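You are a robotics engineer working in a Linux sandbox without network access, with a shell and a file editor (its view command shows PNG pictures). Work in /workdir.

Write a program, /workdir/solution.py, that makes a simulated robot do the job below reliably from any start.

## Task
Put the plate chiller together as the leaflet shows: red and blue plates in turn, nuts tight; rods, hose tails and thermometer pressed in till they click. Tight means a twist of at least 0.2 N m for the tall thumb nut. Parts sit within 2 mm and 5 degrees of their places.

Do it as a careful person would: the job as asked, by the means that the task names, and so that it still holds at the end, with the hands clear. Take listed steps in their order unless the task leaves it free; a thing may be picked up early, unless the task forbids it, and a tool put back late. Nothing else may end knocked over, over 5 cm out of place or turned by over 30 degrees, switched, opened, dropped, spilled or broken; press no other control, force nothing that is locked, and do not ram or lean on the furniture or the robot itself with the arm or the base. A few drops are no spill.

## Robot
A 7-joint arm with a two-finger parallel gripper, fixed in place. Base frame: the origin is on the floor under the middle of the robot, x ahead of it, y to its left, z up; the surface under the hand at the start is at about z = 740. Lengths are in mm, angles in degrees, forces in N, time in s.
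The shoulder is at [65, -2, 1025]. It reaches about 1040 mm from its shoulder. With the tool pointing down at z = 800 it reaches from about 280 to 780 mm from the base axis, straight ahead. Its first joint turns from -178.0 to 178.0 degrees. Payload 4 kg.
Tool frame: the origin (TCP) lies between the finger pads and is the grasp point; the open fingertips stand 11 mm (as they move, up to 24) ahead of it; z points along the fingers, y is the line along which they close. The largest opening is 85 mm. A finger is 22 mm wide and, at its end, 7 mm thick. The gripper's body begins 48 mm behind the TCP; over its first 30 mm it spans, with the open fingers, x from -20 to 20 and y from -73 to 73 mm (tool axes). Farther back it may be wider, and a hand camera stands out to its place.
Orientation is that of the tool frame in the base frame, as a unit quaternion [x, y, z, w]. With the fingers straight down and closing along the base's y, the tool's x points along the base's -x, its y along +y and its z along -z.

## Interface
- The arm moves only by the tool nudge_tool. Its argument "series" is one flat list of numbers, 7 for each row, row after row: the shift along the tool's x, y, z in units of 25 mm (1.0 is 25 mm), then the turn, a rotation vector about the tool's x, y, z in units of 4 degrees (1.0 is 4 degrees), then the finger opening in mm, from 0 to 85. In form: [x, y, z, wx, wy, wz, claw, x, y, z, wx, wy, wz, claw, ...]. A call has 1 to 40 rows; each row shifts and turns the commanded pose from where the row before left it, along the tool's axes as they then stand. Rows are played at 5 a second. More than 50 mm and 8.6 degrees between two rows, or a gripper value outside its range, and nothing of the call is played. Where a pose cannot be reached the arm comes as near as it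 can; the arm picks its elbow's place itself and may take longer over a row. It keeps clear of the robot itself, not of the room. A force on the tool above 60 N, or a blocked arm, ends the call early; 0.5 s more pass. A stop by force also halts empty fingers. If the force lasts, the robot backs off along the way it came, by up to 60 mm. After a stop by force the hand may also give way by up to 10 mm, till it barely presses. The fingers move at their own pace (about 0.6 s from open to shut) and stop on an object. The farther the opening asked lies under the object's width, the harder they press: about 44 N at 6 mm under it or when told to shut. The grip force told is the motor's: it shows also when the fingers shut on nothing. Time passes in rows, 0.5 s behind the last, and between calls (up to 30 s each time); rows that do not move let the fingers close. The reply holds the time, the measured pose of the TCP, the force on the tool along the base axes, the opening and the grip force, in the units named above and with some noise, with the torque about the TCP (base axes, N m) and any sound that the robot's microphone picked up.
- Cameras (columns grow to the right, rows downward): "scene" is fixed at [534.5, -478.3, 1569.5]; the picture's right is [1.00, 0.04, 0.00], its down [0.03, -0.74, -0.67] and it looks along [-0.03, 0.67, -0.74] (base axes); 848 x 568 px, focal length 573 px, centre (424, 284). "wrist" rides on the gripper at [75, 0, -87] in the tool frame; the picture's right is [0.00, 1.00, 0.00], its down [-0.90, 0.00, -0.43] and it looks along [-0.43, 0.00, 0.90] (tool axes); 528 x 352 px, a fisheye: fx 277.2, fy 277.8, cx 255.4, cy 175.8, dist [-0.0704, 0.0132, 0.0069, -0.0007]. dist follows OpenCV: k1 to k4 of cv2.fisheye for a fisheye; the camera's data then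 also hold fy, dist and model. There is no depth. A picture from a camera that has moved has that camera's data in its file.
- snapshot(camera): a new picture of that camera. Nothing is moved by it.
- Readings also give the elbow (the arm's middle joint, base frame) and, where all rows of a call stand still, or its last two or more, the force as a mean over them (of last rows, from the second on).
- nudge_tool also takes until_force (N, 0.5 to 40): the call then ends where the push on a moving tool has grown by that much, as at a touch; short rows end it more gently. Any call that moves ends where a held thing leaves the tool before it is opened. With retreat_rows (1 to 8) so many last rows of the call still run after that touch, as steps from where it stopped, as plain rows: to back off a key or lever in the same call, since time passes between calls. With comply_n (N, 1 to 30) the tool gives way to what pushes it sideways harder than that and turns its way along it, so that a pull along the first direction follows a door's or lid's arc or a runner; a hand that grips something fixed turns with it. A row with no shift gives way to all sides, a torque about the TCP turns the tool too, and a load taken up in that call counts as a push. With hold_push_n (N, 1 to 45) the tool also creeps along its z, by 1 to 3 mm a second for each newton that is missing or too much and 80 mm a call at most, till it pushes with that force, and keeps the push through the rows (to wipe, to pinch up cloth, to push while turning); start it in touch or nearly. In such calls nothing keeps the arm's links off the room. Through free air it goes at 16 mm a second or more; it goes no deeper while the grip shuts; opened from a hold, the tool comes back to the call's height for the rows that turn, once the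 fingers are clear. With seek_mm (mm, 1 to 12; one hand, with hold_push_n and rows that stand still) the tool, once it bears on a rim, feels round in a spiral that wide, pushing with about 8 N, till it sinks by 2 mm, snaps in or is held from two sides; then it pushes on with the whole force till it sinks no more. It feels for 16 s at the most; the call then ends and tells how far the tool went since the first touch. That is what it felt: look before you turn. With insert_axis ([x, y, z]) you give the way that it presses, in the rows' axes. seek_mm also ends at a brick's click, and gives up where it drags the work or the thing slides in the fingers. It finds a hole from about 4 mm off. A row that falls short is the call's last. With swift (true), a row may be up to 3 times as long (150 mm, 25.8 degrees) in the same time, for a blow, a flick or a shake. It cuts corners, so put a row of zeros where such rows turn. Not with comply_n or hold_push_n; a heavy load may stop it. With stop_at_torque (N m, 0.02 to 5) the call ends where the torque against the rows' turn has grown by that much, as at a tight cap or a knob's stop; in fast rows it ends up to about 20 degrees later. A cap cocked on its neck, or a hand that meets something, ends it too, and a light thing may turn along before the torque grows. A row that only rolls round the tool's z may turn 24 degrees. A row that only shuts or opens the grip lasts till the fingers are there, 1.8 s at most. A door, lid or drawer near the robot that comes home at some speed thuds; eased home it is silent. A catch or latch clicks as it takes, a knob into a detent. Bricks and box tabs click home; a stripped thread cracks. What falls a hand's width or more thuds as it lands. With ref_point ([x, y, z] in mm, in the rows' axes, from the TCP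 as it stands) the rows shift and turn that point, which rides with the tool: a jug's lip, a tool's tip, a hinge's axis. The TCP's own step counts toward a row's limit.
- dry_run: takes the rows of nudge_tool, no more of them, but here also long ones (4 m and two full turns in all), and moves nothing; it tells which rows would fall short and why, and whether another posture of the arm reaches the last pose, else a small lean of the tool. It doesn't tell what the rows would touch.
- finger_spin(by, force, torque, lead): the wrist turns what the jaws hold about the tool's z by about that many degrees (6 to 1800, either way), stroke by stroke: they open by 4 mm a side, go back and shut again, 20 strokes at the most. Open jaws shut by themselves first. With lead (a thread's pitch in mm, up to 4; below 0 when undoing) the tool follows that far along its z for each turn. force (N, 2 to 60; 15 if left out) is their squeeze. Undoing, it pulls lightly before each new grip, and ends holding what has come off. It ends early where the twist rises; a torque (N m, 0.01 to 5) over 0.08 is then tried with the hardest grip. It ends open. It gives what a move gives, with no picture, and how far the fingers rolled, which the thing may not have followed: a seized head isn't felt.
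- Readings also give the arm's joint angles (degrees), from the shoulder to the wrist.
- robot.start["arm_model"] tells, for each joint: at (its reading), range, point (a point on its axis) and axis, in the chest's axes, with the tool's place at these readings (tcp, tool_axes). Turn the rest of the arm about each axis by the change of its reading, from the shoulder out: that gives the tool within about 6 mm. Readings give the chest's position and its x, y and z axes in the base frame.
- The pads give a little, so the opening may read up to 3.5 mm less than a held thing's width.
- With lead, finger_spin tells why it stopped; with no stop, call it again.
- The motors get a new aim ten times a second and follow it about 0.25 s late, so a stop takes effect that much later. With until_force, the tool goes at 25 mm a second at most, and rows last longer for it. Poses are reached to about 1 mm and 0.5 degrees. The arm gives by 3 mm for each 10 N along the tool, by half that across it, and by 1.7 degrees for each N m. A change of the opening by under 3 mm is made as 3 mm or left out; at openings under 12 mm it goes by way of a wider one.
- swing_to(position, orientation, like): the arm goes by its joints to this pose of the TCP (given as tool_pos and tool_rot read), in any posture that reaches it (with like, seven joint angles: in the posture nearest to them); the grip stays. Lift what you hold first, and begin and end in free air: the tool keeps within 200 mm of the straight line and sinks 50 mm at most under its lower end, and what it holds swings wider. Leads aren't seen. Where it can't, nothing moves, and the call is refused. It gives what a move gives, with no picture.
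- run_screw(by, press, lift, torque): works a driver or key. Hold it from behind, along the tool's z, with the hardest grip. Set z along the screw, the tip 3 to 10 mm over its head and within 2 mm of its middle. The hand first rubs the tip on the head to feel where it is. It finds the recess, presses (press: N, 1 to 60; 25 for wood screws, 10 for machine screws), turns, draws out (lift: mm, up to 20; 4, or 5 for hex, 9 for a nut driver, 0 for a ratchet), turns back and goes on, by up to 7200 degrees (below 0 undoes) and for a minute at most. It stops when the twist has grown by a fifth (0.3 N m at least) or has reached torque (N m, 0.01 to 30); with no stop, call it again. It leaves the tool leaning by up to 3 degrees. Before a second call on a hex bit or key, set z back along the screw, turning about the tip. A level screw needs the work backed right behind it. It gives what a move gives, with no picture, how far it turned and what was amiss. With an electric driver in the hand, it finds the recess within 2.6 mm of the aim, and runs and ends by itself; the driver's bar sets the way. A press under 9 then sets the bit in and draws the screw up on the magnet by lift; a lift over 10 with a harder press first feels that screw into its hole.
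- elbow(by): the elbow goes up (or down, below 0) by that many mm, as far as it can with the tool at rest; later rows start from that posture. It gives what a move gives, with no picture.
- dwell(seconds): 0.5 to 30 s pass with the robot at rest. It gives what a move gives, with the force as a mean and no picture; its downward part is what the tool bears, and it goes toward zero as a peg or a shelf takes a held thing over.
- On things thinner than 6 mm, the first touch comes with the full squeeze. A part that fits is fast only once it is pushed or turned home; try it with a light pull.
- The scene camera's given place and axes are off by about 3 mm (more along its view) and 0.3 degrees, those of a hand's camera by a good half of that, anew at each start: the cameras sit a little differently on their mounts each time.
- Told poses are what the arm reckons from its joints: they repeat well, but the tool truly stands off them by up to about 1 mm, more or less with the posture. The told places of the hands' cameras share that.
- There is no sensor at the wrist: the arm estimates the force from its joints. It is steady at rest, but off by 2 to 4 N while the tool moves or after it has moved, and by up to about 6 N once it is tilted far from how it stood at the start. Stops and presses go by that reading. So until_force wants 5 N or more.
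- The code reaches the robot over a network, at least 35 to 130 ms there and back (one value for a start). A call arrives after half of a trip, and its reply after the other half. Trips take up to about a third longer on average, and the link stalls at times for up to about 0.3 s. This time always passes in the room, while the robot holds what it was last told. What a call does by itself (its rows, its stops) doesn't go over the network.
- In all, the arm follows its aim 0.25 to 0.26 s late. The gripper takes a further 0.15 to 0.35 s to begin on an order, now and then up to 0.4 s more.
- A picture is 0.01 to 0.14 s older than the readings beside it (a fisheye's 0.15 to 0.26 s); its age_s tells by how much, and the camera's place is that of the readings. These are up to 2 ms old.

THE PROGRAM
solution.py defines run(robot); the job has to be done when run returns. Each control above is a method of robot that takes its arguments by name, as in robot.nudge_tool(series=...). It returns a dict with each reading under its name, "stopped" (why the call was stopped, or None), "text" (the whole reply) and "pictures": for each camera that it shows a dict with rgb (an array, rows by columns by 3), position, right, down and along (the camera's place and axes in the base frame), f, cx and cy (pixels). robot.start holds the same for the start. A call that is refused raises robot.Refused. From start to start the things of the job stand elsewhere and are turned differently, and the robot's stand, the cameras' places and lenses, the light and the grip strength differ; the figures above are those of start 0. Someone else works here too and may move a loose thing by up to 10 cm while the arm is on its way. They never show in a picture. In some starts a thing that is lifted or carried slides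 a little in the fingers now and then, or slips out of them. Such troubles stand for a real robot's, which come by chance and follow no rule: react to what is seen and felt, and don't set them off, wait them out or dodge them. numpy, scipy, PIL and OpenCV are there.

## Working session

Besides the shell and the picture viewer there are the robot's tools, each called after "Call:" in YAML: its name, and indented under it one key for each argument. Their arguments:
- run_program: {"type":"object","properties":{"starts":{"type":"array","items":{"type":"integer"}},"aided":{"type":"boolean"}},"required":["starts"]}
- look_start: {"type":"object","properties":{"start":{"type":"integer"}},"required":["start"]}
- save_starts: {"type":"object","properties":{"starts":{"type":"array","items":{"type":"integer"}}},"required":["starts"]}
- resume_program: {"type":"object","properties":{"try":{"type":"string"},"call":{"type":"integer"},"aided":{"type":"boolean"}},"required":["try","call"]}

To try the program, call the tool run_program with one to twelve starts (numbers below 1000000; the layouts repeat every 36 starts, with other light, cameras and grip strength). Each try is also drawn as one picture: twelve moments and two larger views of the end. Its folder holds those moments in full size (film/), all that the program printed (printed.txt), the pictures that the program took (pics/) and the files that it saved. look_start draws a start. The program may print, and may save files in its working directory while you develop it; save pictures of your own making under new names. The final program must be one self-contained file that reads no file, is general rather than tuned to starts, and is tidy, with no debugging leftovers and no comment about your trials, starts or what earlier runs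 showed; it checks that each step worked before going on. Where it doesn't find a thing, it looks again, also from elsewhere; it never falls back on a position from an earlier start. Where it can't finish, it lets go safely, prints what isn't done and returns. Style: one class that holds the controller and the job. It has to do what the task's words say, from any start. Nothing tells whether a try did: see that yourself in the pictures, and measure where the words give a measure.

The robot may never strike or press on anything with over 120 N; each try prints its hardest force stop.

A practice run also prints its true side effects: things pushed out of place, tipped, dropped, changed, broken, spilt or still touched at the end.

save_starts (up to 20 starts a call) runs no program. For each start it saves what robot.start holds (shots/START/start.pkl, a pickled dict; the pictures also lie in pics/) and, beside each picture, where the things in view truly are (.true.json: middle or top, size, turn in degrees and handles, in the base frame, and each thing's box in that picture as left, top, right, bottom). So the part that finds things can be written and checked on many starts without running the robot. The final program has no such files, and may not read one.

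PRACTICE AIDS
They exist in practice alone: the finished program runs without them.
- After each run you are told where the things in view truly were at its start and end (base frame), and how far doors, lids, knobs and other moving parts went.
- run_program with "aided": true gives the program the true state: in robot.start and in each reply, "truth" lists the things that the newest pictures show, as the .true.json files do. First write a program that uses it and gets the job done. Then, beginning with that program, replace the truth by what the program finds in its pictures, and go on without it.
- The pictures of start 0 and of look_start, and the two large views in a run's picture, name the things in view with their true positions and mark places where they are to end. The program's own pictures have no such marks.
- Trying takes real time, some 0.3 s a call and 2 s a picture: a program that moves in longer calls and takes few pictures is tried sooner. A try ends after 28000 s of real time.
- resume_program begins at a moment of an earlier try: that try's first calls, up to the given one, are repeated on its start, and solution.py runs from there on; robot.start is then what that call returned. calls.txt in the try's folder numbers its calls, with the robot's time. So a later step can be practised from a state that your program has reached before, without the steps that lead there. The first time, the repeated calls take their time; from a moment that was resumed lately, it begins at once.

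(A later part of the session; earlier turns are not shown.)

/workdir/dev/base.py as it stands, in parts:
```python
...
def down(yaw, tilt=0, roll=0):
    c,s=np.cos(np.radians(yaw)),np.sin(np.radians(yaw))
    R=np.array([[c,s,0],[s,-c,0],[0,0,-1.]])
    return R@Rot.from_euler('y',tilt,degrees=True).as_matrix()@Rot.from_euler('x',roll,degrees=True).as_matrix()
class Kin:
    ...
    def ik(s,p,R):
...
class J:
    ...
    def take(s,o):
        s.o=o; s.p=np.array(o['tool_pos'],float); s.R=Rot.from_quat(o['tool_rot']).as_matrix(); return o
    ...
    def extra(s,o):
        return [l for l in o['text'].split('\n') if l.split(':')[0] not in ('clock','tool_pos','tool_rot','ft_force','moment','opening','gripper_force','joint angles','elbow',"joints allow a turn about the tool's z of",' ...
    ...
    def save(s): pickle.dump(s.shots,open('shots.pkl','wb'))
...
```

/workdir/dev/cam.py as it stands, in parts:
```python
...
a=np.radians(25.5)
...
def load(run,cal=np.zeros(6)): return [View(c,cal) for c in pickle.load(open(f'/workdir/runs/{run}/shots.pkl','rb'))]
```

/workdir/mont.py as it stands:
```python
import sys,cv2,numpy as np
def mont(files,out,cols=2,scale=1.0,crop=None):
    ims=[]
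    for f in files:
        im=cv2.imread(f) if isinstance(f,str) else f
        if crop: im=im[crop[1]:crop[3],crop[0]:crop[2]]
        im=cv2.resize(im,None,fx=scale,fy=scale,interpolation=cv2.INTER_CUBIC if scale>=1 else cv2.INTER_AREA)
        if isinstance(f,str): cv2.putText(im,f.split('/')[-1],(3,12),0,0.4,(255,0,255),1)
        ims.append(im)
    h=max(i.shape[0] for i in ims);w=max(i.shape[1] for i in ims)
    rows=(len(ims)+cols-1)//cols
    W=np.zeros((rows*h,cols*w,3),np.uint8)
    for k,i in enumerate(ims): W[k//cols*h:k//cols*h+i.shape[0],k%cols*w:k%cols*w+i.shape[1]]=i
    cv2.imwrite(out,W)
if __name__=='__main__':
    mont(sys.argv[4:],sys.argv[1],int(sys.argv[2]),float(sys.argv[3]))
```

View /workdir/v/a.png

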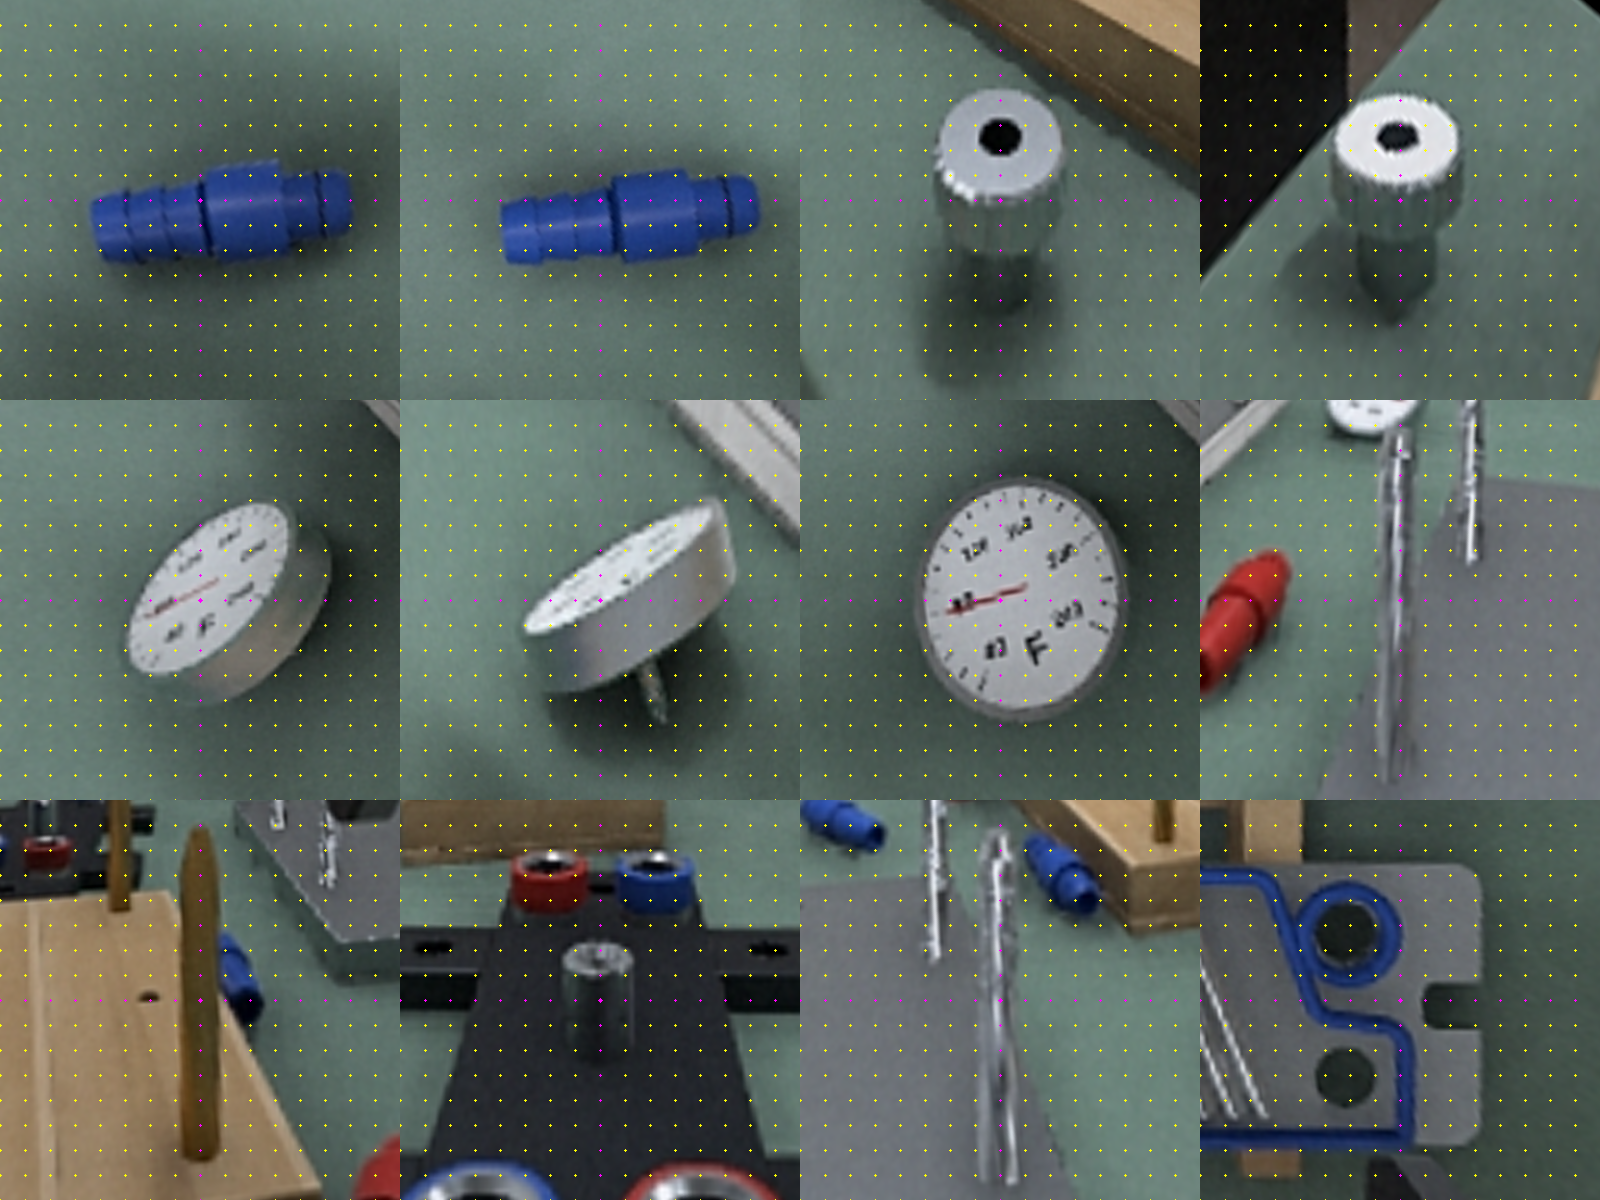

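```bash
cd /workdir; cat > dev/ctl.py <<'E'
from base import *
def tip(w): return 24.3-57.15+np.sqrt(57.15**2-(w/2-5.5)**2)
def fr(o,yaw):
    R=Rot.from_euler('z',yaw,degrees=True).as_matrix();return lambda x,y,z:np.array([o[0],o[1],0.])+R@np.array([x,y,z],float)
class C(J):
    def __init__(s,robot,g=85):
        super().__init__(robot); s.sync(); s.g=g
    def sync(s): s.cp=s.p.copy(); s.cR=s.R.copy()
    def show(s,tag):
        o=s.o;x=s.extra(o)
        print(tag,s.p,'e',np.round(s.p-s.cp,1),np.round(np.degrees(Rot.from_matrix(s.cR.T@s.R).as_rotvec()),1),o['clock'],'F',o['ft_force'],o['moment'],'g',o['opening'],o['gripper_force'],[l[:230] for l in x if not l.startswith('mean')])
    def go(s,p=None,R=None,g=None,step=40,still=0,dz=None,**kw):
        if g is not None: s.g=g
        if R is None: R=s.cR
        if p is None: p=s.cp+[0,0,dz or 0]
        p=np.array(p,float)
        w=Rot.from_matrix(s.cR.T@R).as_rotvec()
        n=int(max(1,np.ceil(np.linalg.norm(p-s.cp)/step),np.ceil(np.degrees(np.linalg.norm(w))/8)))
        rows=[];Rc=s.cR
        for i in range(n):
            rows+=list(Rc.T@(p-s.cp)/n/25)+list(np.degrees(w)/n/4)+[s.g]
            Rc=Rc@Rot.from_rotvec(w/n).as_matrix()
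        rows+=[0,0,0,0,0,0,s.g]*still
        o=s.take(s.r.nudge_tool(series=[float(x) for x in rows],**kw))
        if o['stopped']:
            d=p-s.cp;L=np.linalg.norm(d)
            s.cp=s.cp+d*((s.p-s.cp)@d)/L**2 if L>0 else s.p.copy()
        else: s.cp=p;s.cR=R
        s.show('go')
        if 'hold_push_n' in kw or 'comply_n' in kw: s.cp=s.p.copy()
        return o
    def swing(s,p,R):
        p=np.array(p,float);q=s.k.ik(p,R)
        s.take(s.r.swing_to(position=[float(x) for x in p],orientation=[float(x) for x in Rot.from_matrix(R).as_quat()],like=[float(x) for x in q]))
        s.cp=p;s.cR=R;s.show('swing')
    def hop(s,p,R,zs=900,g=None):
        p=np.array(p,float)
        if s.cp[2]<zs: s.go([s.cp[0],s.cp[1],zs],step=20)
        s.swing([p[0],p[1],max(zs,p[2])],R)
        s.go(p,R,g,step=25,still=1)
    def grip(s,g): return s.go(g=g,still=1)
    def spin(s,**kw):
        o=s.take(s.r.finger_spin(**kw));s.show('spin');s.sync();s.g=o['opening'];return o
    def snap(s,cam='wrist',wait=0):
        if wait: s.take(s.r.dwell(seconds=wait))
        c=s.r.snapshot(camera=cam)['pictures'][cam]
        c=dict(c,tp=s.p,tR=s.R,g=s.o['opening'],q=s.o['joint angles']);s.shots.append(c);s.save();print('snap',len(s.shots)-1);return c
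B=fr(fr([504,304],-47)(-.05,-.38,0),-47.29);BY=-47.29
P=fr(fr([339,243],-56)(.3,.2,0),-56.28);PY=-56.28
K=fr(fr([490,80],-44)(-.4,-.2,0),-43.55);KY=-43.55
E
cat > solution.py <<'E'
import sys; sys.path.insert(0,'/workdir/dev')
from ctl import *
def run(robot):
    j=C(robot)
    for s in (-1,1):
        j.hop(K(66*s,36,870),down(KY+90),g=25); j.snap()
        j.go(K(66*s,36,819),step=15); j.grip(0); j.snap()
        j.go(dz=25,step=5); j.hop(B(84*s,0,826),down(BY+90)); j.snap()
        if s<0:
            j.go(dz=-20,step=1.5,until_force=8)
            for i in range(6): j.go(dz=-2)
        else:
            j.go(B(84+1.5,1.5,826)); j.go(dz=-20,step=1.5,until_force=6)
            j.go(still=10,hold_push_n=30,seek_mm=5)
        j.snap()
        j.go(j.p,still=1);j.grip(25);j.go(dz=60,step=20);j.snap()
    for i,(x,y,yaw) in enumerate([(126,368,-51),(599,-122,-46),(193,422,-51),(661,-63,-46)]):
        j.hop([x,y,800],down(yaw),g=68); j.snap()
        j.go([x,y,753+tip(55)],step=10); j.grip(0 if i<2 else 52);j.snap()
        j.go(dz=20,step=5); j.hop(B(0,0,830+tip(55)),down(BY)); j.snap()
        j.go(B(0,0,753+4*i+tip(55)),step=3,until_force=6); j.snap()
        j.grip(66);j.go(dz=80,step=20); j.snap()
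E
```

```text
(no output)
```

Call:
run_program:
  starts: [0]

```text
start 0: the program ran to its end; ended at 172 s after 111 calls; force stops 0; side effects: none; picture: runs/007_start0/film.png
truly, at the start (base frame, mm): chiller base middle [504.0, 304.0, 782.0], turned -47.0 degrees; red gasket plate middle [126.0, 368.0, 756.0], turned -51.0 degrees; red gasket plate middle [193.0, 422.0, 756.0], turned -51.0 degrees; red gasket plate middle [260.0, 475.0, 756.0], turned -51.0 degrees; red gasket plate middle [327.0, 529.0, 756.0], turned -51.0 degrees; blue gasket plate middle [599.0, -122.0, 756.0], turned -46.0 degrees; blue gasket plate middle [661.0, -63.0, 756.0], turned -46.0 degrees; blue gasket plate middle [723.0, -4.0, 756.0], turned -46.0 degrees; blue gasket plate middle [786.0, 56.0, 756.0], turned -46.0 degrees; black pressure plate middle [339.0, 243.0, 754.0], turned -56.0 degrees; brass guide rod middle [466.0, 151.0, 791.0], turned -44.0 degrees; brass guide rod middle [562.0, 61.0, 791.0], turned -44.0 degrees; tall thumb nut middle [407.0, 596.0, 753.0], turned 97.0 degrees; tall thumb nut middle [469.0, 490.0, 753.0], turned 19.0 degrees; tall thumb nut middle [461.0, -15.0, 753.0], turned 174.0 degrees; tall thumb nut middle [805.0, 205.0, 753.0], turned 76.0 degrees
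truly, at the end (base frame, mm): chiller base middle [504.0, 304.0, 782.0], turned -47.0 degrees; red gasket plate middle [503.0, 304.0, 757.0], turned -47.0 degrees; red gasket plate middle [504.0, 304.0, 765.0], turned -47.0 degrees; red gasket plate middle [260.0, 475.0, 756.0], turned -51.0 degrees; red gasket plate middle [327.0, 529.0, 756.0], turned -51.0 degrees; blue gasket plate middle [505.0, 303.0, 761.0], turned -47.0 degrees; blue gasket plate middle [504.0, 304.0, 770.0], turned -47.0 degrees; blue gasket plate middle [723.0, -4.0, 756.0], turned -46.0 degrees; blue gasket plate middle [786.0, 56.0, 756.0], turned -46.0 degrees; black pressure plate middle [339.0, 243.0, 754.0], turned -56.0 degrees; brass guide rod middle [447.0, 366.0, 782.0], turned -47.0 degrees; brass guide rod middle [561.0, 242.0, 782.0], turned -44.0 degrees; tall thumb nut middle [407.0, 596.0, 753.0], turned 97.0 degrees; tall thumb nut middle [469.0, 490.0, 753.0], turned 19.0 degrees; tall thumb nut middle [461.0, -15.0, 753.0], turned 174.0 degrees; tall thumb nut middle [805.0, 205.0, 753.0], turned 76.0 degrees
07, -0.01] g 56.0 23.0 []
snap 21
go [193.2 422.2 792.8] e [ 0.2  0.2 -0.1] [0.  0.1 0.2] 131.7 F [-1.1, -0.6, -0.7] [0.17, -0.12, 0.05] g 56.0 23.0 []
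go [192.7 421.7 900.9] e [-0.3 -0.3  0.9] [-0.1  0.   0.2] 133.5 F [-1.3, 0.9, -1.7] [-0.17, -0.21, -0.1] g 56.0 23.8 []
swing [503.9 303.5 899.5] e [ 0.2 -0.3 -0.5] [-0.  -0.1  0.3] 136.5 F [-2.5, 0.0, 0.0] [0.13, -0.31, -0.01] g 56.0 23.0 []
go [503.9 303.7 849.6] e [ 0.2 -0.1 -0.3] [-0.  -0.1  0.3] 138.0 F [-2.1, 0.9, -1.7] [-0.02, -0.28, 0.04] g 56.0 22.7 []
snap 22
go [503.9 304.2 782.3] e [0.2 0.4 1.4] [0.  0.  0.3] 143.4 F [-3.3, 0.8, 1.8] [-0.12, -0.39, 0.0] g 56.0 22.8 []
snap 23
go [503.5 304.1 780.5] e [-0.2  0.3 -0.4] [ 0.  0. -0.] 145.0 F [-1.8, -0.8, 0.7] [0.1, -0.3, -0.06] g 66.5 0.1 []
go [503.1 303.9 861.3] e [-0.6  0.1  0.4] [ 0.  0. -0.] 146.5 F [-1.7, -0.4, 0.3] [0.17, -0.14, -0.07] g 66.5 0.0 []
snap 24
go [504.  303.8 900.6] e [0.3 0.  0.6] [ 0.  0. -0.] 147.7 F [-0.7, -1.6, 0.9] [0.33, -0.12, -0.19] g 66.5 0.1 []
swing [661.3 -63.1 899.8] e [ 0.3 -0.1 -0.2] [-0.2 -0.2  0.2] 150.6 F [-2.2, -0.1, 0.0] [0.12, -0.22, -0.05] g 66.5 0.1 []
go [660.8 -63.1 799.8] e [-0.2 -0.1 -0.2] [0.  0.  0.1] 152.2 F [-1.1, 0.3, 0.4] [0.1, -0.13, 0.0] g 66.5 0.0 []
snap 25
go [661.1 -63.3 772.9] e [ 0.1 -0.3  0. ] [0.  0.  0.1] 153.6 F [-2.0, 0.6, -0.5] [-0.02, -0.22, -0.01] g 66.5 0.1 []
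go [661.  -63.4 773. ] e [ 0.  -0.4  0.1] [0.  0.  0.1] 155.3 F [-2.2, 0.4, -0.9] [0.0, -0.22, 0.01] g 56.0 25.9 []
snap 26
go [661.1 -63.4 792.9] e [ 0.1 -0.4  0. ] [0.  0.  0.1] 156.8 F [-1.0, 1.2, -0.6] [-0.11, -0.11, -0.12] g 56.0 25.7 []
go [660.8 -63.2 900.9] e [-0.2 -0.2  0.9] [0.  0.  0.1] 158.7 F [-1.5, -0.4, -1.4] [0.08, -0.17, -0.07] g 56.0 25.8 []
swing [503.9 303.8 900.1] e [0.2 0.  0.1] [ 0.2 -0.2 -0.1] 161.6 F [-2.4, 1.3, 0.0] [-0.12, -0.37, -0.05] g 56.0 25.1 []
go [503.3 303.6 850. ] e [-0.4 -0.2  0.1] [ 0.1 -0.3 -0.1] 163.1 F [-1.1, 1.2, -0.6] [-0.09, -0.1, -0.07] g 56.0 25.4 []
snap 27
go [503.9 303.7 786.8] e [ 0.2 -0.1  0. ] [ 0.1 -0.2 -0.1] 168.7 F [-2.6, -0.9, 2.2] [0.21, -0.28, 0.01] g 56.0 25.4 ["stopped in row 22: the force on the tool changed by as much as was asked; the commanded pose now lies on the row's line, as far along as the tool got"]
snap 28
go [503.9 303.7 786.8] e [ 0.2 -0.1  0. ] [ 0.1 -0.2 -0.1] 170.3 F [-2.6, -0.8, 1.5] [0.22, -0.33, 0.0] g 66.5 0.0 []
go [503.6 304.  867.1] e [-0.1  0.2  0.3] [ 0.2 -0.2 -0.1] 171.7 F [-2.6, 0.7, -1.0] [-0.04, -0.39, -0.11] g 66.5 0.1 []
snap 29
```

```bash
cd /workdir; head -75 runs/007_start0/printed.txt | sed 's/the force on the tool changed by as much as was asked.*/TOUCH/' | cut -c1-330 | grep -v '^swing'; python3 - <<'E'
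import sys;sys.path.insert(0,'dev')
from cam import *
from mont import mont
V=load('007_start0')
mont([V[i].rgb[...,::-1] for i in (0,1,2,3,4,10,11,12,13,27,28,29)],'v/a.png',3,1.05)
E
```

```text
go [467.1 151.9 869.8] e [ 0.6  0.2 -0.2] [ 0.  -0.1  0. ] 6.9 F [-1.8, 0.0, 0.6] [0.05, -0.25, 0.01] g 25.2 0.1 []
snap 0
go [466.4 151.3 818.8] e [-0.1 -0.4 -0.2] [ 0.  -0.1  0. ] 8.5 F [-2.2, -0.7, 0.5] [0.18, -0.21, -0.11] g 25.2 0.0 []
go [466.4 151.8 818.5] e [-0.1  0.1 -0.5] [ 0.  -0.1  0. ] 10.1 F [-2.5, -1.0, 0.3] [0.17, -0.28, -0.09] g 8.0 43.1 []
snap 1
go [466.5 151.7 844.5] e [-0.   0.   0.5] [ 0.  -0.1  0. ] 11.9 F [-0.1, 0.8, -0.7] [0.01, 0.03, -0.03] g 8.0 44.1 []
go [466.5 151.7 900.4] e [-0.   0.   0.4] [ 0.  -0.1  0. ] 13.2 F [-2.1, -0.1, -1.0] [0.11, -0.23, -0.02] g 8.0 44.2 []
go [446.8 365.1 825.8] e [ 0.1 -0.4 -0.2] [ 0.1  0.  -0.2] 16.8 F [-1.4, -0.2, -0.7] [0.18, -0.12, -0.08] g 8.0 43.9 []
snap 2
go [447.  366.  809.3] e [0.3 0.5 3.3] [ 0.1  0.  -0.2] 20.3 F [-2.6, -1.2, 5.9] [0.05, -0.14, 0.08] g 8.0 43.9 []
go [446.8 365.6 808.8] e [0.1 0.1 4.8] [ 0.1  0.  -0.2] 21.2 F [-3.2, -1.0, 7.8] [-0.18, -0.09, -0.05] g 8.0 43.5 ['heard: snap']
go [446.8 365.6 808.8] e [0.1 0.1 6.8] [ 0.1  0.  -0.1] 22.0 F [-4.1, -1.9, 11.2] [-0.18, -0.08, -0.08] g 8.0 43.6 []
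go [446.8 365.6 808.8] e [0.1 0.1 8.8] [ 0.1  0.  -0.1] 22.8 F [-5.1, -2.8, 14.7] [-0.2, -0.06, -0.05] g 8.0 43.8 []
go [446.8 365.6 808.8] e [ 0.1  0.1 10.8] [ 0.1  0.1 -0.2] 23.7 F [-6.1, -3.8, 18.1] [-0.2, -0.06, -0.06] g 8.0 43.4 []
go [447.2 365.9 807.9] e [ 0.5  0.4 11.9] [ 0.1  0.4 -0.2] 24.5 F [-6.5, -4.3, 19.8] [-0.2, -0.14, -0.06] g 8.0 44.3 []
go [447.4 366.1 806.6] e [ 0.7  0.6 12.6] [ 0.   0.5 -0.2] 25.4 F [-5.3, -3.3, 20.4] [-0.16, -0.14, -0.01] g 8.0 43.7 []
snap 3
go [447.5 366.1 806.6] e [0.1 0.  0. ] [ 0.1  0.1 -0.2] 26.5 F [-1.9, 0.2, 0.1] [-0.02, -0.28, -0.01] g 8.0 44.1 []
go [447.5 366.1 806.5] e [ 0.1  0.  -0.1] [ 0.1  0.1 -0.2] 28.0 F [-1.5, 0.6, -0.3] [-0.06, -0.21, -0.02] g 25.2 0.1 []
go [446.8 365.6 867.2] e [-0.6 -0.5  0.6] [ 0.1  0.3 -0.2] 29.2 F [-1.5, -1.2, -0.3] [0.25, -0.23, -0.07] g 25.2 0.2 []
snap 4
go [447.1 365.6 900.7] e [-0.3 -0.5  0.7] [ 0.1  0.3 -0.2] 30.4 F [-2.8, 0.0, -0.3] [0.03, -0.36, -0.07] g 25.2 0.0 []
go [561.9  60.8 869.9] e [-0.3  0.  -0.1] [-0.1 -0.   0.3] 34.5 F [-1.8, -0.1, 1.3] [0.04, -0.24, -0.04] g 25.2 0.0 []
snap 5
go [562.4  60.9 818.8] e [ 0.2  0.1 -0.2] [-0.1 -0.   0.3] 36.1 F [-1.0, 0.4, -0.3] [-0.1, -0.21, 0.01] g 25.2 0.1 []
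go [562.4  60.9 818.8] e [ 0.2  0.1 -0.2] [-0.1 -0.   0.3] 37.7 F [-1.0, 0.5, -0.4] [-0.1, -0.23, 0.01] g 8.0 44.5 []
snap 6
go [562.2  60.8 844.2] e [-0.   0.   0.2] [-0.1 -0.   0.3] 39.5 F [-1.4, 0.1, -0.8] [-0.01, -0.19, -0.05] g 8.0 44.0 []
go [561.9  60.6 900.3] e [-0.3 -0.2  0.3] [-0.1 -0.   0.3] 40.8 F [-2.3, 0.0, 0.2] [0.09, -0.29, 0.02] g 8.0 43.8 []
go [560.7 241.9 825.7] e [ 0.  -0.2 -0.3] [0.  0.3 0.1] 44.3 F [-2.7, 0.3, 0.3] [-0.04, -0.25, 0.01] g 8.0 44.2 []
snap 7
go [563.  241.8 826.1] e [ 0.2 -0.2  0.1] [0.  0.3 0.1] 45.2 F [-3.5, -0.8, 0.5] [0.13, -0.39, 0.03] g 8.0 43.7 []
go [562.8 242.3 819.8] e [0.  0.3 0. ] [0.  0.3 0.1] 47.6 F [-1.8, -0.2, 0.8] [0.05, -0.22, 0.05] g 8.0 43.6 ["stopped in row 9: TOUCH
go [560.8 242.1 779.5] e [0. 0. 0.] [-0.1  0.3  0.8] 57.2 F [-0.5, 0.3, 0.3] [-0.12, -0.16, 0.03] g 8.0 43.7 ['the tool went since the first touch: [-2.2, 0.0, -40.4]', 'heard: snap', 'stopped in row 11: it sank and bears again, or is held from two sides; the commanded pose is now the measured one']
snap 8
go [560.8 242.1 779.5] e [0. 0. 0.] [-0.1  0.3  0.8] 58.3 F [-1.0, 0.7, -0.3] [-0.12, -0.18, 0.05] g 8.0 43.9 []
go [560.7 242.1 779.4] e [-0.1  0.  -0.1] [-0.1  0.3  0.8] 59.8 F [-1.4, 0.8, -0.1] [-0.11, -0.19, 0.06] g 25.2 0.1 []
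go [561.2 242.1 839.6] e [0.4 0.  0.1] [-0.2  0.4  0.9] 61.0 F [-3.5, 0.2, -1.3] [0.06, -0.55, 0.0] g 25.2 0.1 []
snap 9
go [560.4 241.9 899.9] e [-0.4 -0.2 -0.1] [-0.1  0.3  0.8] 62.6 F [-2.0, 1.0, 1.0] [-0.15, -0.29, -0.04] g 25.2 0.0 []
go [126.1 367.7 799.3] e [ 0.1 -0.3 -0.7] [ 0.   0.1 -0.1] 72.5 F [-1.5, 0.5, 3.0] [-0.07, -0.16, -0.02] g 67.5 0.1 []
snap 10
go [126.1 367.4 772.8] e [ 0.1 -0.6 -0.1] [ 0.   0.1 -0.1] 73.9 F [-2.7, 0.8, 1.0] [0.02, -0.29, -0.04] g 67.5 0.1 []
go [126.1 367.4 773.2] e [ 0.1 -0.6  0.3] [ 0.   0.1 -0.1] 76.0 F [-2.5, 1.1, 1.2] [0.0, -0.32, 0.0] g 56.0 44.1 []
snap 11
go [125.8 367.7 792.9] e [-0.2 -0.3  0. ] [ 0.   0.1 -0.1] 77.7 F [-2.7, -0.3, 0.7] [-0.02, -0.36, -0.11] g 56.0 43.3 []
go [125.8 368.1 900.9] e [-0.2  0.1  0.9] [ 0.   0.1 -0.1] 79.5 F [-2.8, 1.3, -1.8] [-0.15, -0.31, -0.08] g 56.0 43.5 []
go [503.4 303.7 849.8] e [-0.3 -0.1 -0.1] [ 0.2 -0.2  0.1] 84.4 F [-1.0, 0.9, 1.4] [-0.08, -0.18, -0.05] g 56.0 44.1 []
snap 12
go [504.3 304.2 775. ] e [0.6 0.4 0. ] [ 0.2 -0.2  0.1] 90.8 F [-3.4, 1.2, 1.0] [-0.16, -0.45, -0.05] g 56.0 44.1 ["stopped in row 26: TOUCH
snap 13
go [504.3 304.2 775. ] e [0.6 0.4 0. ] [ 0.2 -0.2  0.1] 92.4 F [-3.5, 1.2, 0.7] [-0.13, -0.48, -0.05] g 66.5 0.1 []
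go [503.4 303.7 855.2] e [-0.3 -0.1  0.2] [ 0.1 -0.2  0.1] 93.9 F [-1.9, -0.2, 1.2] [0.04, -0.17, -0.05] g 66.5 0.0 []
snap 14
go [503.8 303.7 900.9] e [ 0.1 -0.1  0.9] [ 0.1 -0.2  0.1] 95.3 F [-2.7, -1.0, -0.8] [0.26, -0.28, -0.09] g 66.5 0.0 []
go [ 598.9 -122.1  799.7] e [-0.1 -0.1 -0.3] [ 0.1 -0.   0.2] 100.1 F [-1.7, 0.8, 0.2] [-0.09, -0.19, 0.0] g 69.3 0.0 []
snap 15
go [ 598.8 -122.2  772.6] e [-0.2 -0.2 -0.3] [ 0.1 -0.   0.2] 101.5 F [-2.6, -0.8, 1.4] [0.13, -0.39, 0.0] g 69.3 0.1 []
go [ 599.2 -122.1  773.1] e [ 0.2 -0.1  0.2] [ 0.  -0.3  0.2] 103.7 F [-2.1, 0.4, 1.8] [0.12, -0.25, -0.17] g 56.0 43.9 []
snap 16
go [ 599.5 -122.3  793.2] e [ 0.5 -0.3  0.3] [ 0.  -0.3  0.2] 105.3 F [-2.2, -0.3, -3.0] [0.0, -0.37, -0.06] g 56.0 43.4 []
go [ 599.  -121.6  900.5] e [0.  0.4 0.5] [ 0.  -0.3  0.2] 107.1 F [-2.4, 0.2, -1.0] [0.04, -0.28, -0.09] g 56.0 44.0 []
go [503.4 303.3 849.5] e [-0.3 -0.5 -0.4] [-0.1  0.2 -0. ] 111.8 F [-0.4, 0.6, 0.3] [0.05, -0.1, 0.04] g 56.0 43.9 []
snap 17
go [504.1 303.4 777.9] e [ 0.4 -0.4  1. ] [ 0.  0. -0.] 117.8 F [-2.0, 0.3, 2.3] [0.1, -0.2, 0.02] g 56.0 43.7 []
snap 18
go [504.1 303.5 777.2] e [ 0.4 -0.3  0.3] [ 0.  0. -0.] 119.4 F [-2.0, -0.1, 0.0] [0.08, -0.16, -0.01] g 66.5 0.0 []
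```

View /workdir/v/a.png

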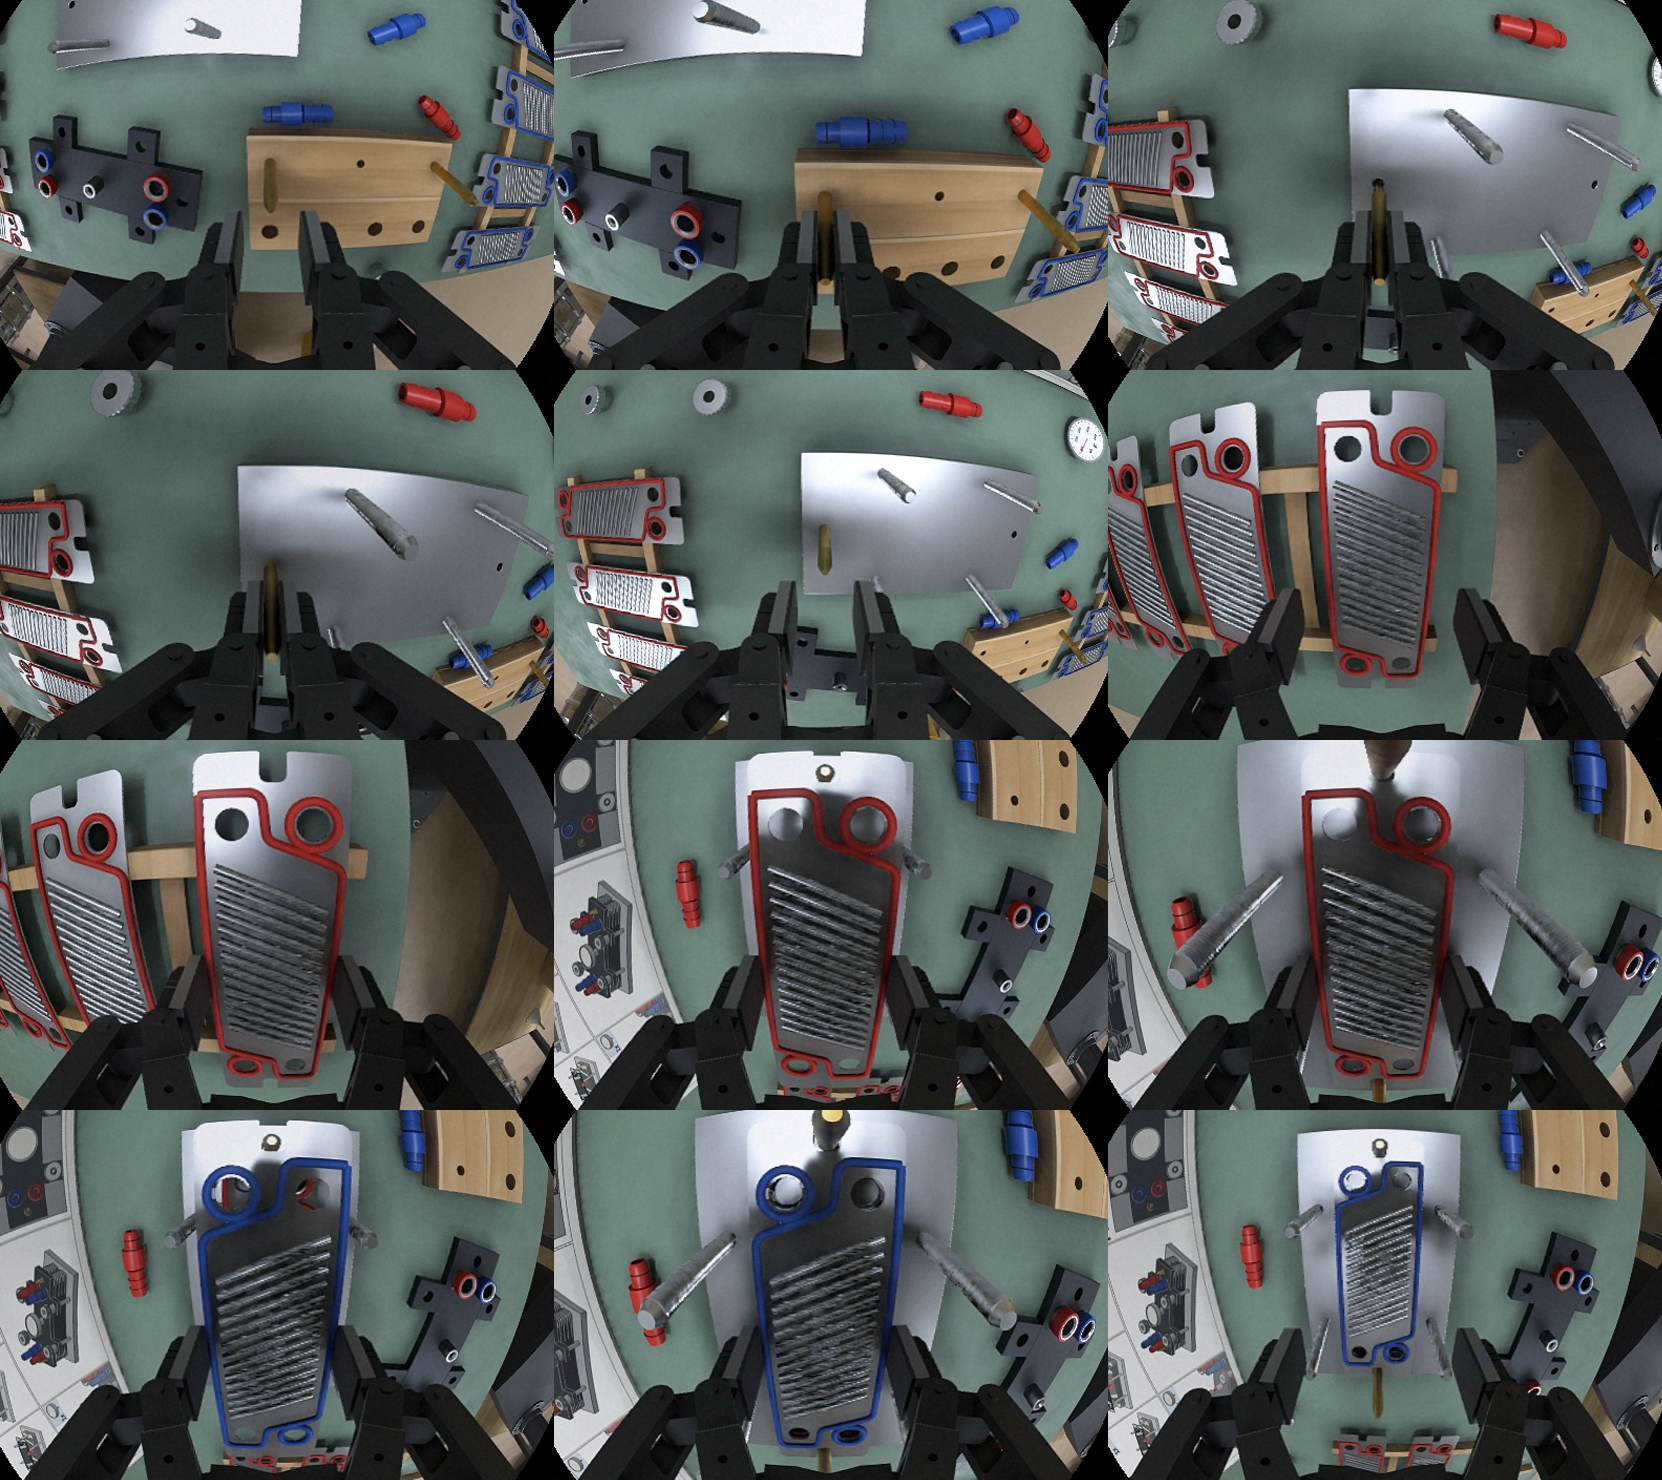

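```bash
cd /workdir; cat > solution.py <<'E'
import sys; sys.path.insert(0,'/workdir/dev')
from ctl import *
def run(robot):
    robot.start=dict(robot.dwell(seconds=0.5))
    j=C(robot,66)
    for i,(x,y,yaw,t) in enumerate([(260,475,-51,0),(723,-4,-46,0),(327,529,-51,0),(786,56,-46,10)],4):
        R=down(yaw,t);z=754+t*.1
        j.hop(np.array([x,y,z+30])-R[:,2]*tip(55),R,g=68)
        j.go(dz=-30,step=10); j.grip(0)
        R=down(BY,t)
        j.go(dz=20,step=5); j.hop(B(0,0,830)-R[:,2]*tip(55),R)
        j.go(B(0,0,z+4.2*i)-R[:,2]*tip(55),step=3,until_force=6)
        j.grip(66);j.go(dz=80,step=20)
    j.hop(P(0,0,810),down(PY),g=72);j.snap()
    j.go(P(0,0,742+tip(56)),step=10);j.grip(0);j.go(dz=20,step=5,still=3);j.snap()
    j.hop(B(0,0,830+tip(56)),down(BY),zs=890);j.snap()
    j.go(B(0,0,785+tip(56)),step=2,until_force=12);j.snap()
    j.grip(70);j.go(dz=80,step=20);j.snap()
    j.hop([461,-15,820],down(0),g=45);j.snap()
    j.go([461,-15,754+tip(26)],step=10);j.grip(0);j.go(dz=20,step=5);j.snap()
    j.hop(B(44,-42,828+14+tip(26)),down(30));j.snap()
    j.go(dz=-20,step=1.5,until_force=6);j.snap()
    for k in range(3):
        j.spin(by=720,force=15,torque=0.3,lead=1.25);j.snap()
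E
tail -3 runs/007_start0/calls.txt
```

```text
109 170.3 s nudge_tool
110 171.7 s nudge_tool
111 171.8 s snapshot
```

Call:
resume_program:
  try: "007_start0"
  call: 110

```text
start 0: the program ran to its end; ended at 413 s after 84 calls; force stops 0; side effects: ch nut2 is still touched; picture: runs/008_start0/film.png
truly, at the start (base frame, mm): chiller base middle [504.0, 304.0, 782.0], turned -47.0 degrees; red gasket plate middle [126.0, 368.0, 756.0], turned -51.0 degrees; red gasket plate middle [193.0, 422.0, 756.0], turned -51.0 degrees; red gasket plate middle [260.0, 475.0, 756.0], turned -51.0 degrees; red gasket plate middle [327.0, 529.0, 756.0], turned -51.0 degrees; blue gasket plate middle [599.0, -122.0, 756.0], turned -46.0 degrees; blue gasket plate middle [661.0, -63.0, 756.0], turned -46.0 degrees; blue gasket plate middle [723.0, -4.0, 756.0], turned -46.0 degrees; blue gasket plate middle [786.0, 56.0, 756.0], turned -46.0 degrees; black pressure plate middle [339.0, 243.0, 754.0], turned -56.0 degrees; brass guide rod middle [466.0, 151.0, 791.0], turned -44.0 degrees; brass guide rod middle [562.0, 61.0, 791.0], turned -44.0 degrees; tall thumb nut middle [407.0, 596.0, 753.0], turned 97.0 degrees; tall thumb nut middle [469.0, 490.0, 753.0], turned 19.0 degrees; tall thumb nut middle [461.0, -15.0, 753.0], turned 174.0 degrees; tall thumb nut middle [805.0, 205.0, 753.0], turned 76.0 degrees
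truly, at the end (base frame, mm): chiller base middle [504.0, 304.0, 782.0], turned -47.0 degrees; red gasket plate middle [503.0, 304.0, 757.0], turned -47.0 degrees; red gasket plate middle [504.0, 304.0, 765.0], turned -48.0 degrees; red gasket plate middle [504.0, 305.0, 774.0], turned -47.0 degrees; red gasket plate middle [314.0, 521.0, 756.0], turned -52.0 degrees; blue gasket plate middle [505.0, 303.0, 761.0], turned -47.0 degrees; blue gasket plate middle [504.0, 304.0, 770.0], turned -48.0 degrees; blue gasket plate middle [629.0, 244.0, 783.0], turned -36.0 degrees; blue gasket plate middle [504.0, 304.0, 778.0], turned -47.0 degrees; black pressure plate middle [502.0, 303.0, 815.0], turned -48.0 degrees; brass guide rod middle [447.0, 366.0, 782.0], turned -47.0 degrees; brass guide rod middle [561.0, 242.0, 782.0], turned -44.0 degrees; tall thumb nut middle [407.0, 596.0, 753.0], turned 97.0 degrees; tall thumb nut middle [469.0, 490.0, 753.0], turned 19.0 degrees; tall thumb nut middle [501.0, 243.0, 824.0], turned -162.0 degrees; tall thumb nut middle [805.0, 205.0, 753.0], turned 76.0 degrees
03.8 303.5 849.2] e [ 0.1 -0.3 -0.5] [ 0.   0.1 -0. ] 282.0 F [-0.9, -0.8, -4.4] [0.19, -0.16, -0.04] g 56.0 43.8 []
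snap 2
go [504.1 304.3 827. ] e [0.4 0.5 0. ] [ 0.5  0.5 -0.1] 286.1 F [-2.9, -0.1, -3.0] [0.12, -0.43, -0.03] g 56.0 43.6 ["stopped in row 16: the force on the tool changed by as much as was asked; the commanded pose now lies on the row's line, as far along as the tool got"]
snap 3
go [503.6 303.6 826.9] e [-0.1 -0.2 -0.1] [ 0.   0.1 -0.1] 287.7 F [-2.2, -0.5, -0.5] [0.21, -0.26, -0.04] g 70.3 0.1 []
go [503.6 303.3 907.1] e [-0.1 -0.5  0.1] [ 0.   0.1 -0.1] 289.1 F [-1.0, 0.8, 0.0] [-0.07, -0.09, -0.14] g 70.3 0.1 []
snap 4
swing [461.2 -14.6 900.3] e [0.2 0.4 0.3] [ 0.1 -0.2  0.1] 294.2 F [-3.5, 1.1, -0.4] [-0.08, -0.42, -0.12] g 70.3 0.1 []
go [460.9 -14.6 819.9] e [-0.1  0.4 -0.1] [ 0.1 -0.2  0.1] 295.9 F [-1.5, -0.1, -0.6] [0.13, -0.19, 0.01] g 45.5 0.0 []
snap 5
go [460.4 -15.4 777.5] e [-0.6 -0.4 -0.3] [ 0.1 -0.3  0.1] 297.7 F [-2.8, -0.9, -0.7] [0.25, -0.29, 0.01] g 45.5 0.0 []
go [460.8 -15.4 777.9] e [-0.2 -0.4  0.1] [ 0.1 -0.2  0.1] 299.3 F [-2.4, -1.2, -0.3] [0.2, -0.3, -0.02] g 25.2 43.4 []
go [461.  -15.  798.2] e [0.  0.  0.4] [ 0.1 -0.2  0.1] 300.8 F [-2.6, 1.1, -1.9] [-0.16, -0.5, -0.11] g 25.2 43.7 []
snap 6
go [461.2 -15.2 900.7] e [ 0.2 -0.2  0.7] [ 0.1 -0.2  0.1] 302.7 F [-1.2, -0.4, -2.4] [0.16, -0.2, -0.05] g 25.2 43.7 []
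swing [502.7 243.2 899.5] e [ 0.   0.2 -0.5] [-0.1  0.1  0.1] 304.9 F [-2.3, -0.3, -1.6] [0.08, -0.3, -0.05] g 25.2 43.8 []
go [502.3 243.  865.7] e [-0.4  0.  -0.1] [-0.1  0.1  0.1] 306.2 F [-1.4, 1.1, -1.2] [-0.05, -0.16, -0.01] g 25.2 43.8 []
snap 7
go [501.9 243.  849.9] e [-0.8  0.   0. ] [-0.1  0.1  0.1] 310.1 F [-2.1, 0.2, -0.6] [-0.03, -0.14, 0.01] g 24.8 43.7 ["stopped in row 14: the force on the tool changed by as much as was asked; the commanded pose now lies on the row's line, as far along as the tool got"]
snap 8
spin [502.1 242.9 856.9] e [-0.6 -0.1  7. ] [   0.3   -0.3 -179.8] 365.7 F [-0.4, -0.2, 0.3] [0.26, -0.06, -0.11] g 58.1 0.0 ['fingers rolled: 720.0', 'strokes: 5']
snap 9
spin [503.8 241.9 863.2] e [ 1.7 -1.   6.3] [  -0.6    0.2 -159.8] 410.6 F [-1.3, -1.7, 0.4] [0.3, -0.17, -0.01] g 0.0 34.7 ['fingers rolled: 380.0', 'strokes: 3', 'stopped: the grip shut on nothing']
snap 10
spin [504.1 242.  863.4] e [0.3 0.1 0.2] [0. 0. 0.] 412.9 F [-1.3, -1.6, 0.4] [0.29, -0.16, -0.01] g 0.0 35.0 ['fingers rolled: 0.0', 'strokes: 0', 'stopped: the jaws are shut, and hold nothing']
snap 11
```

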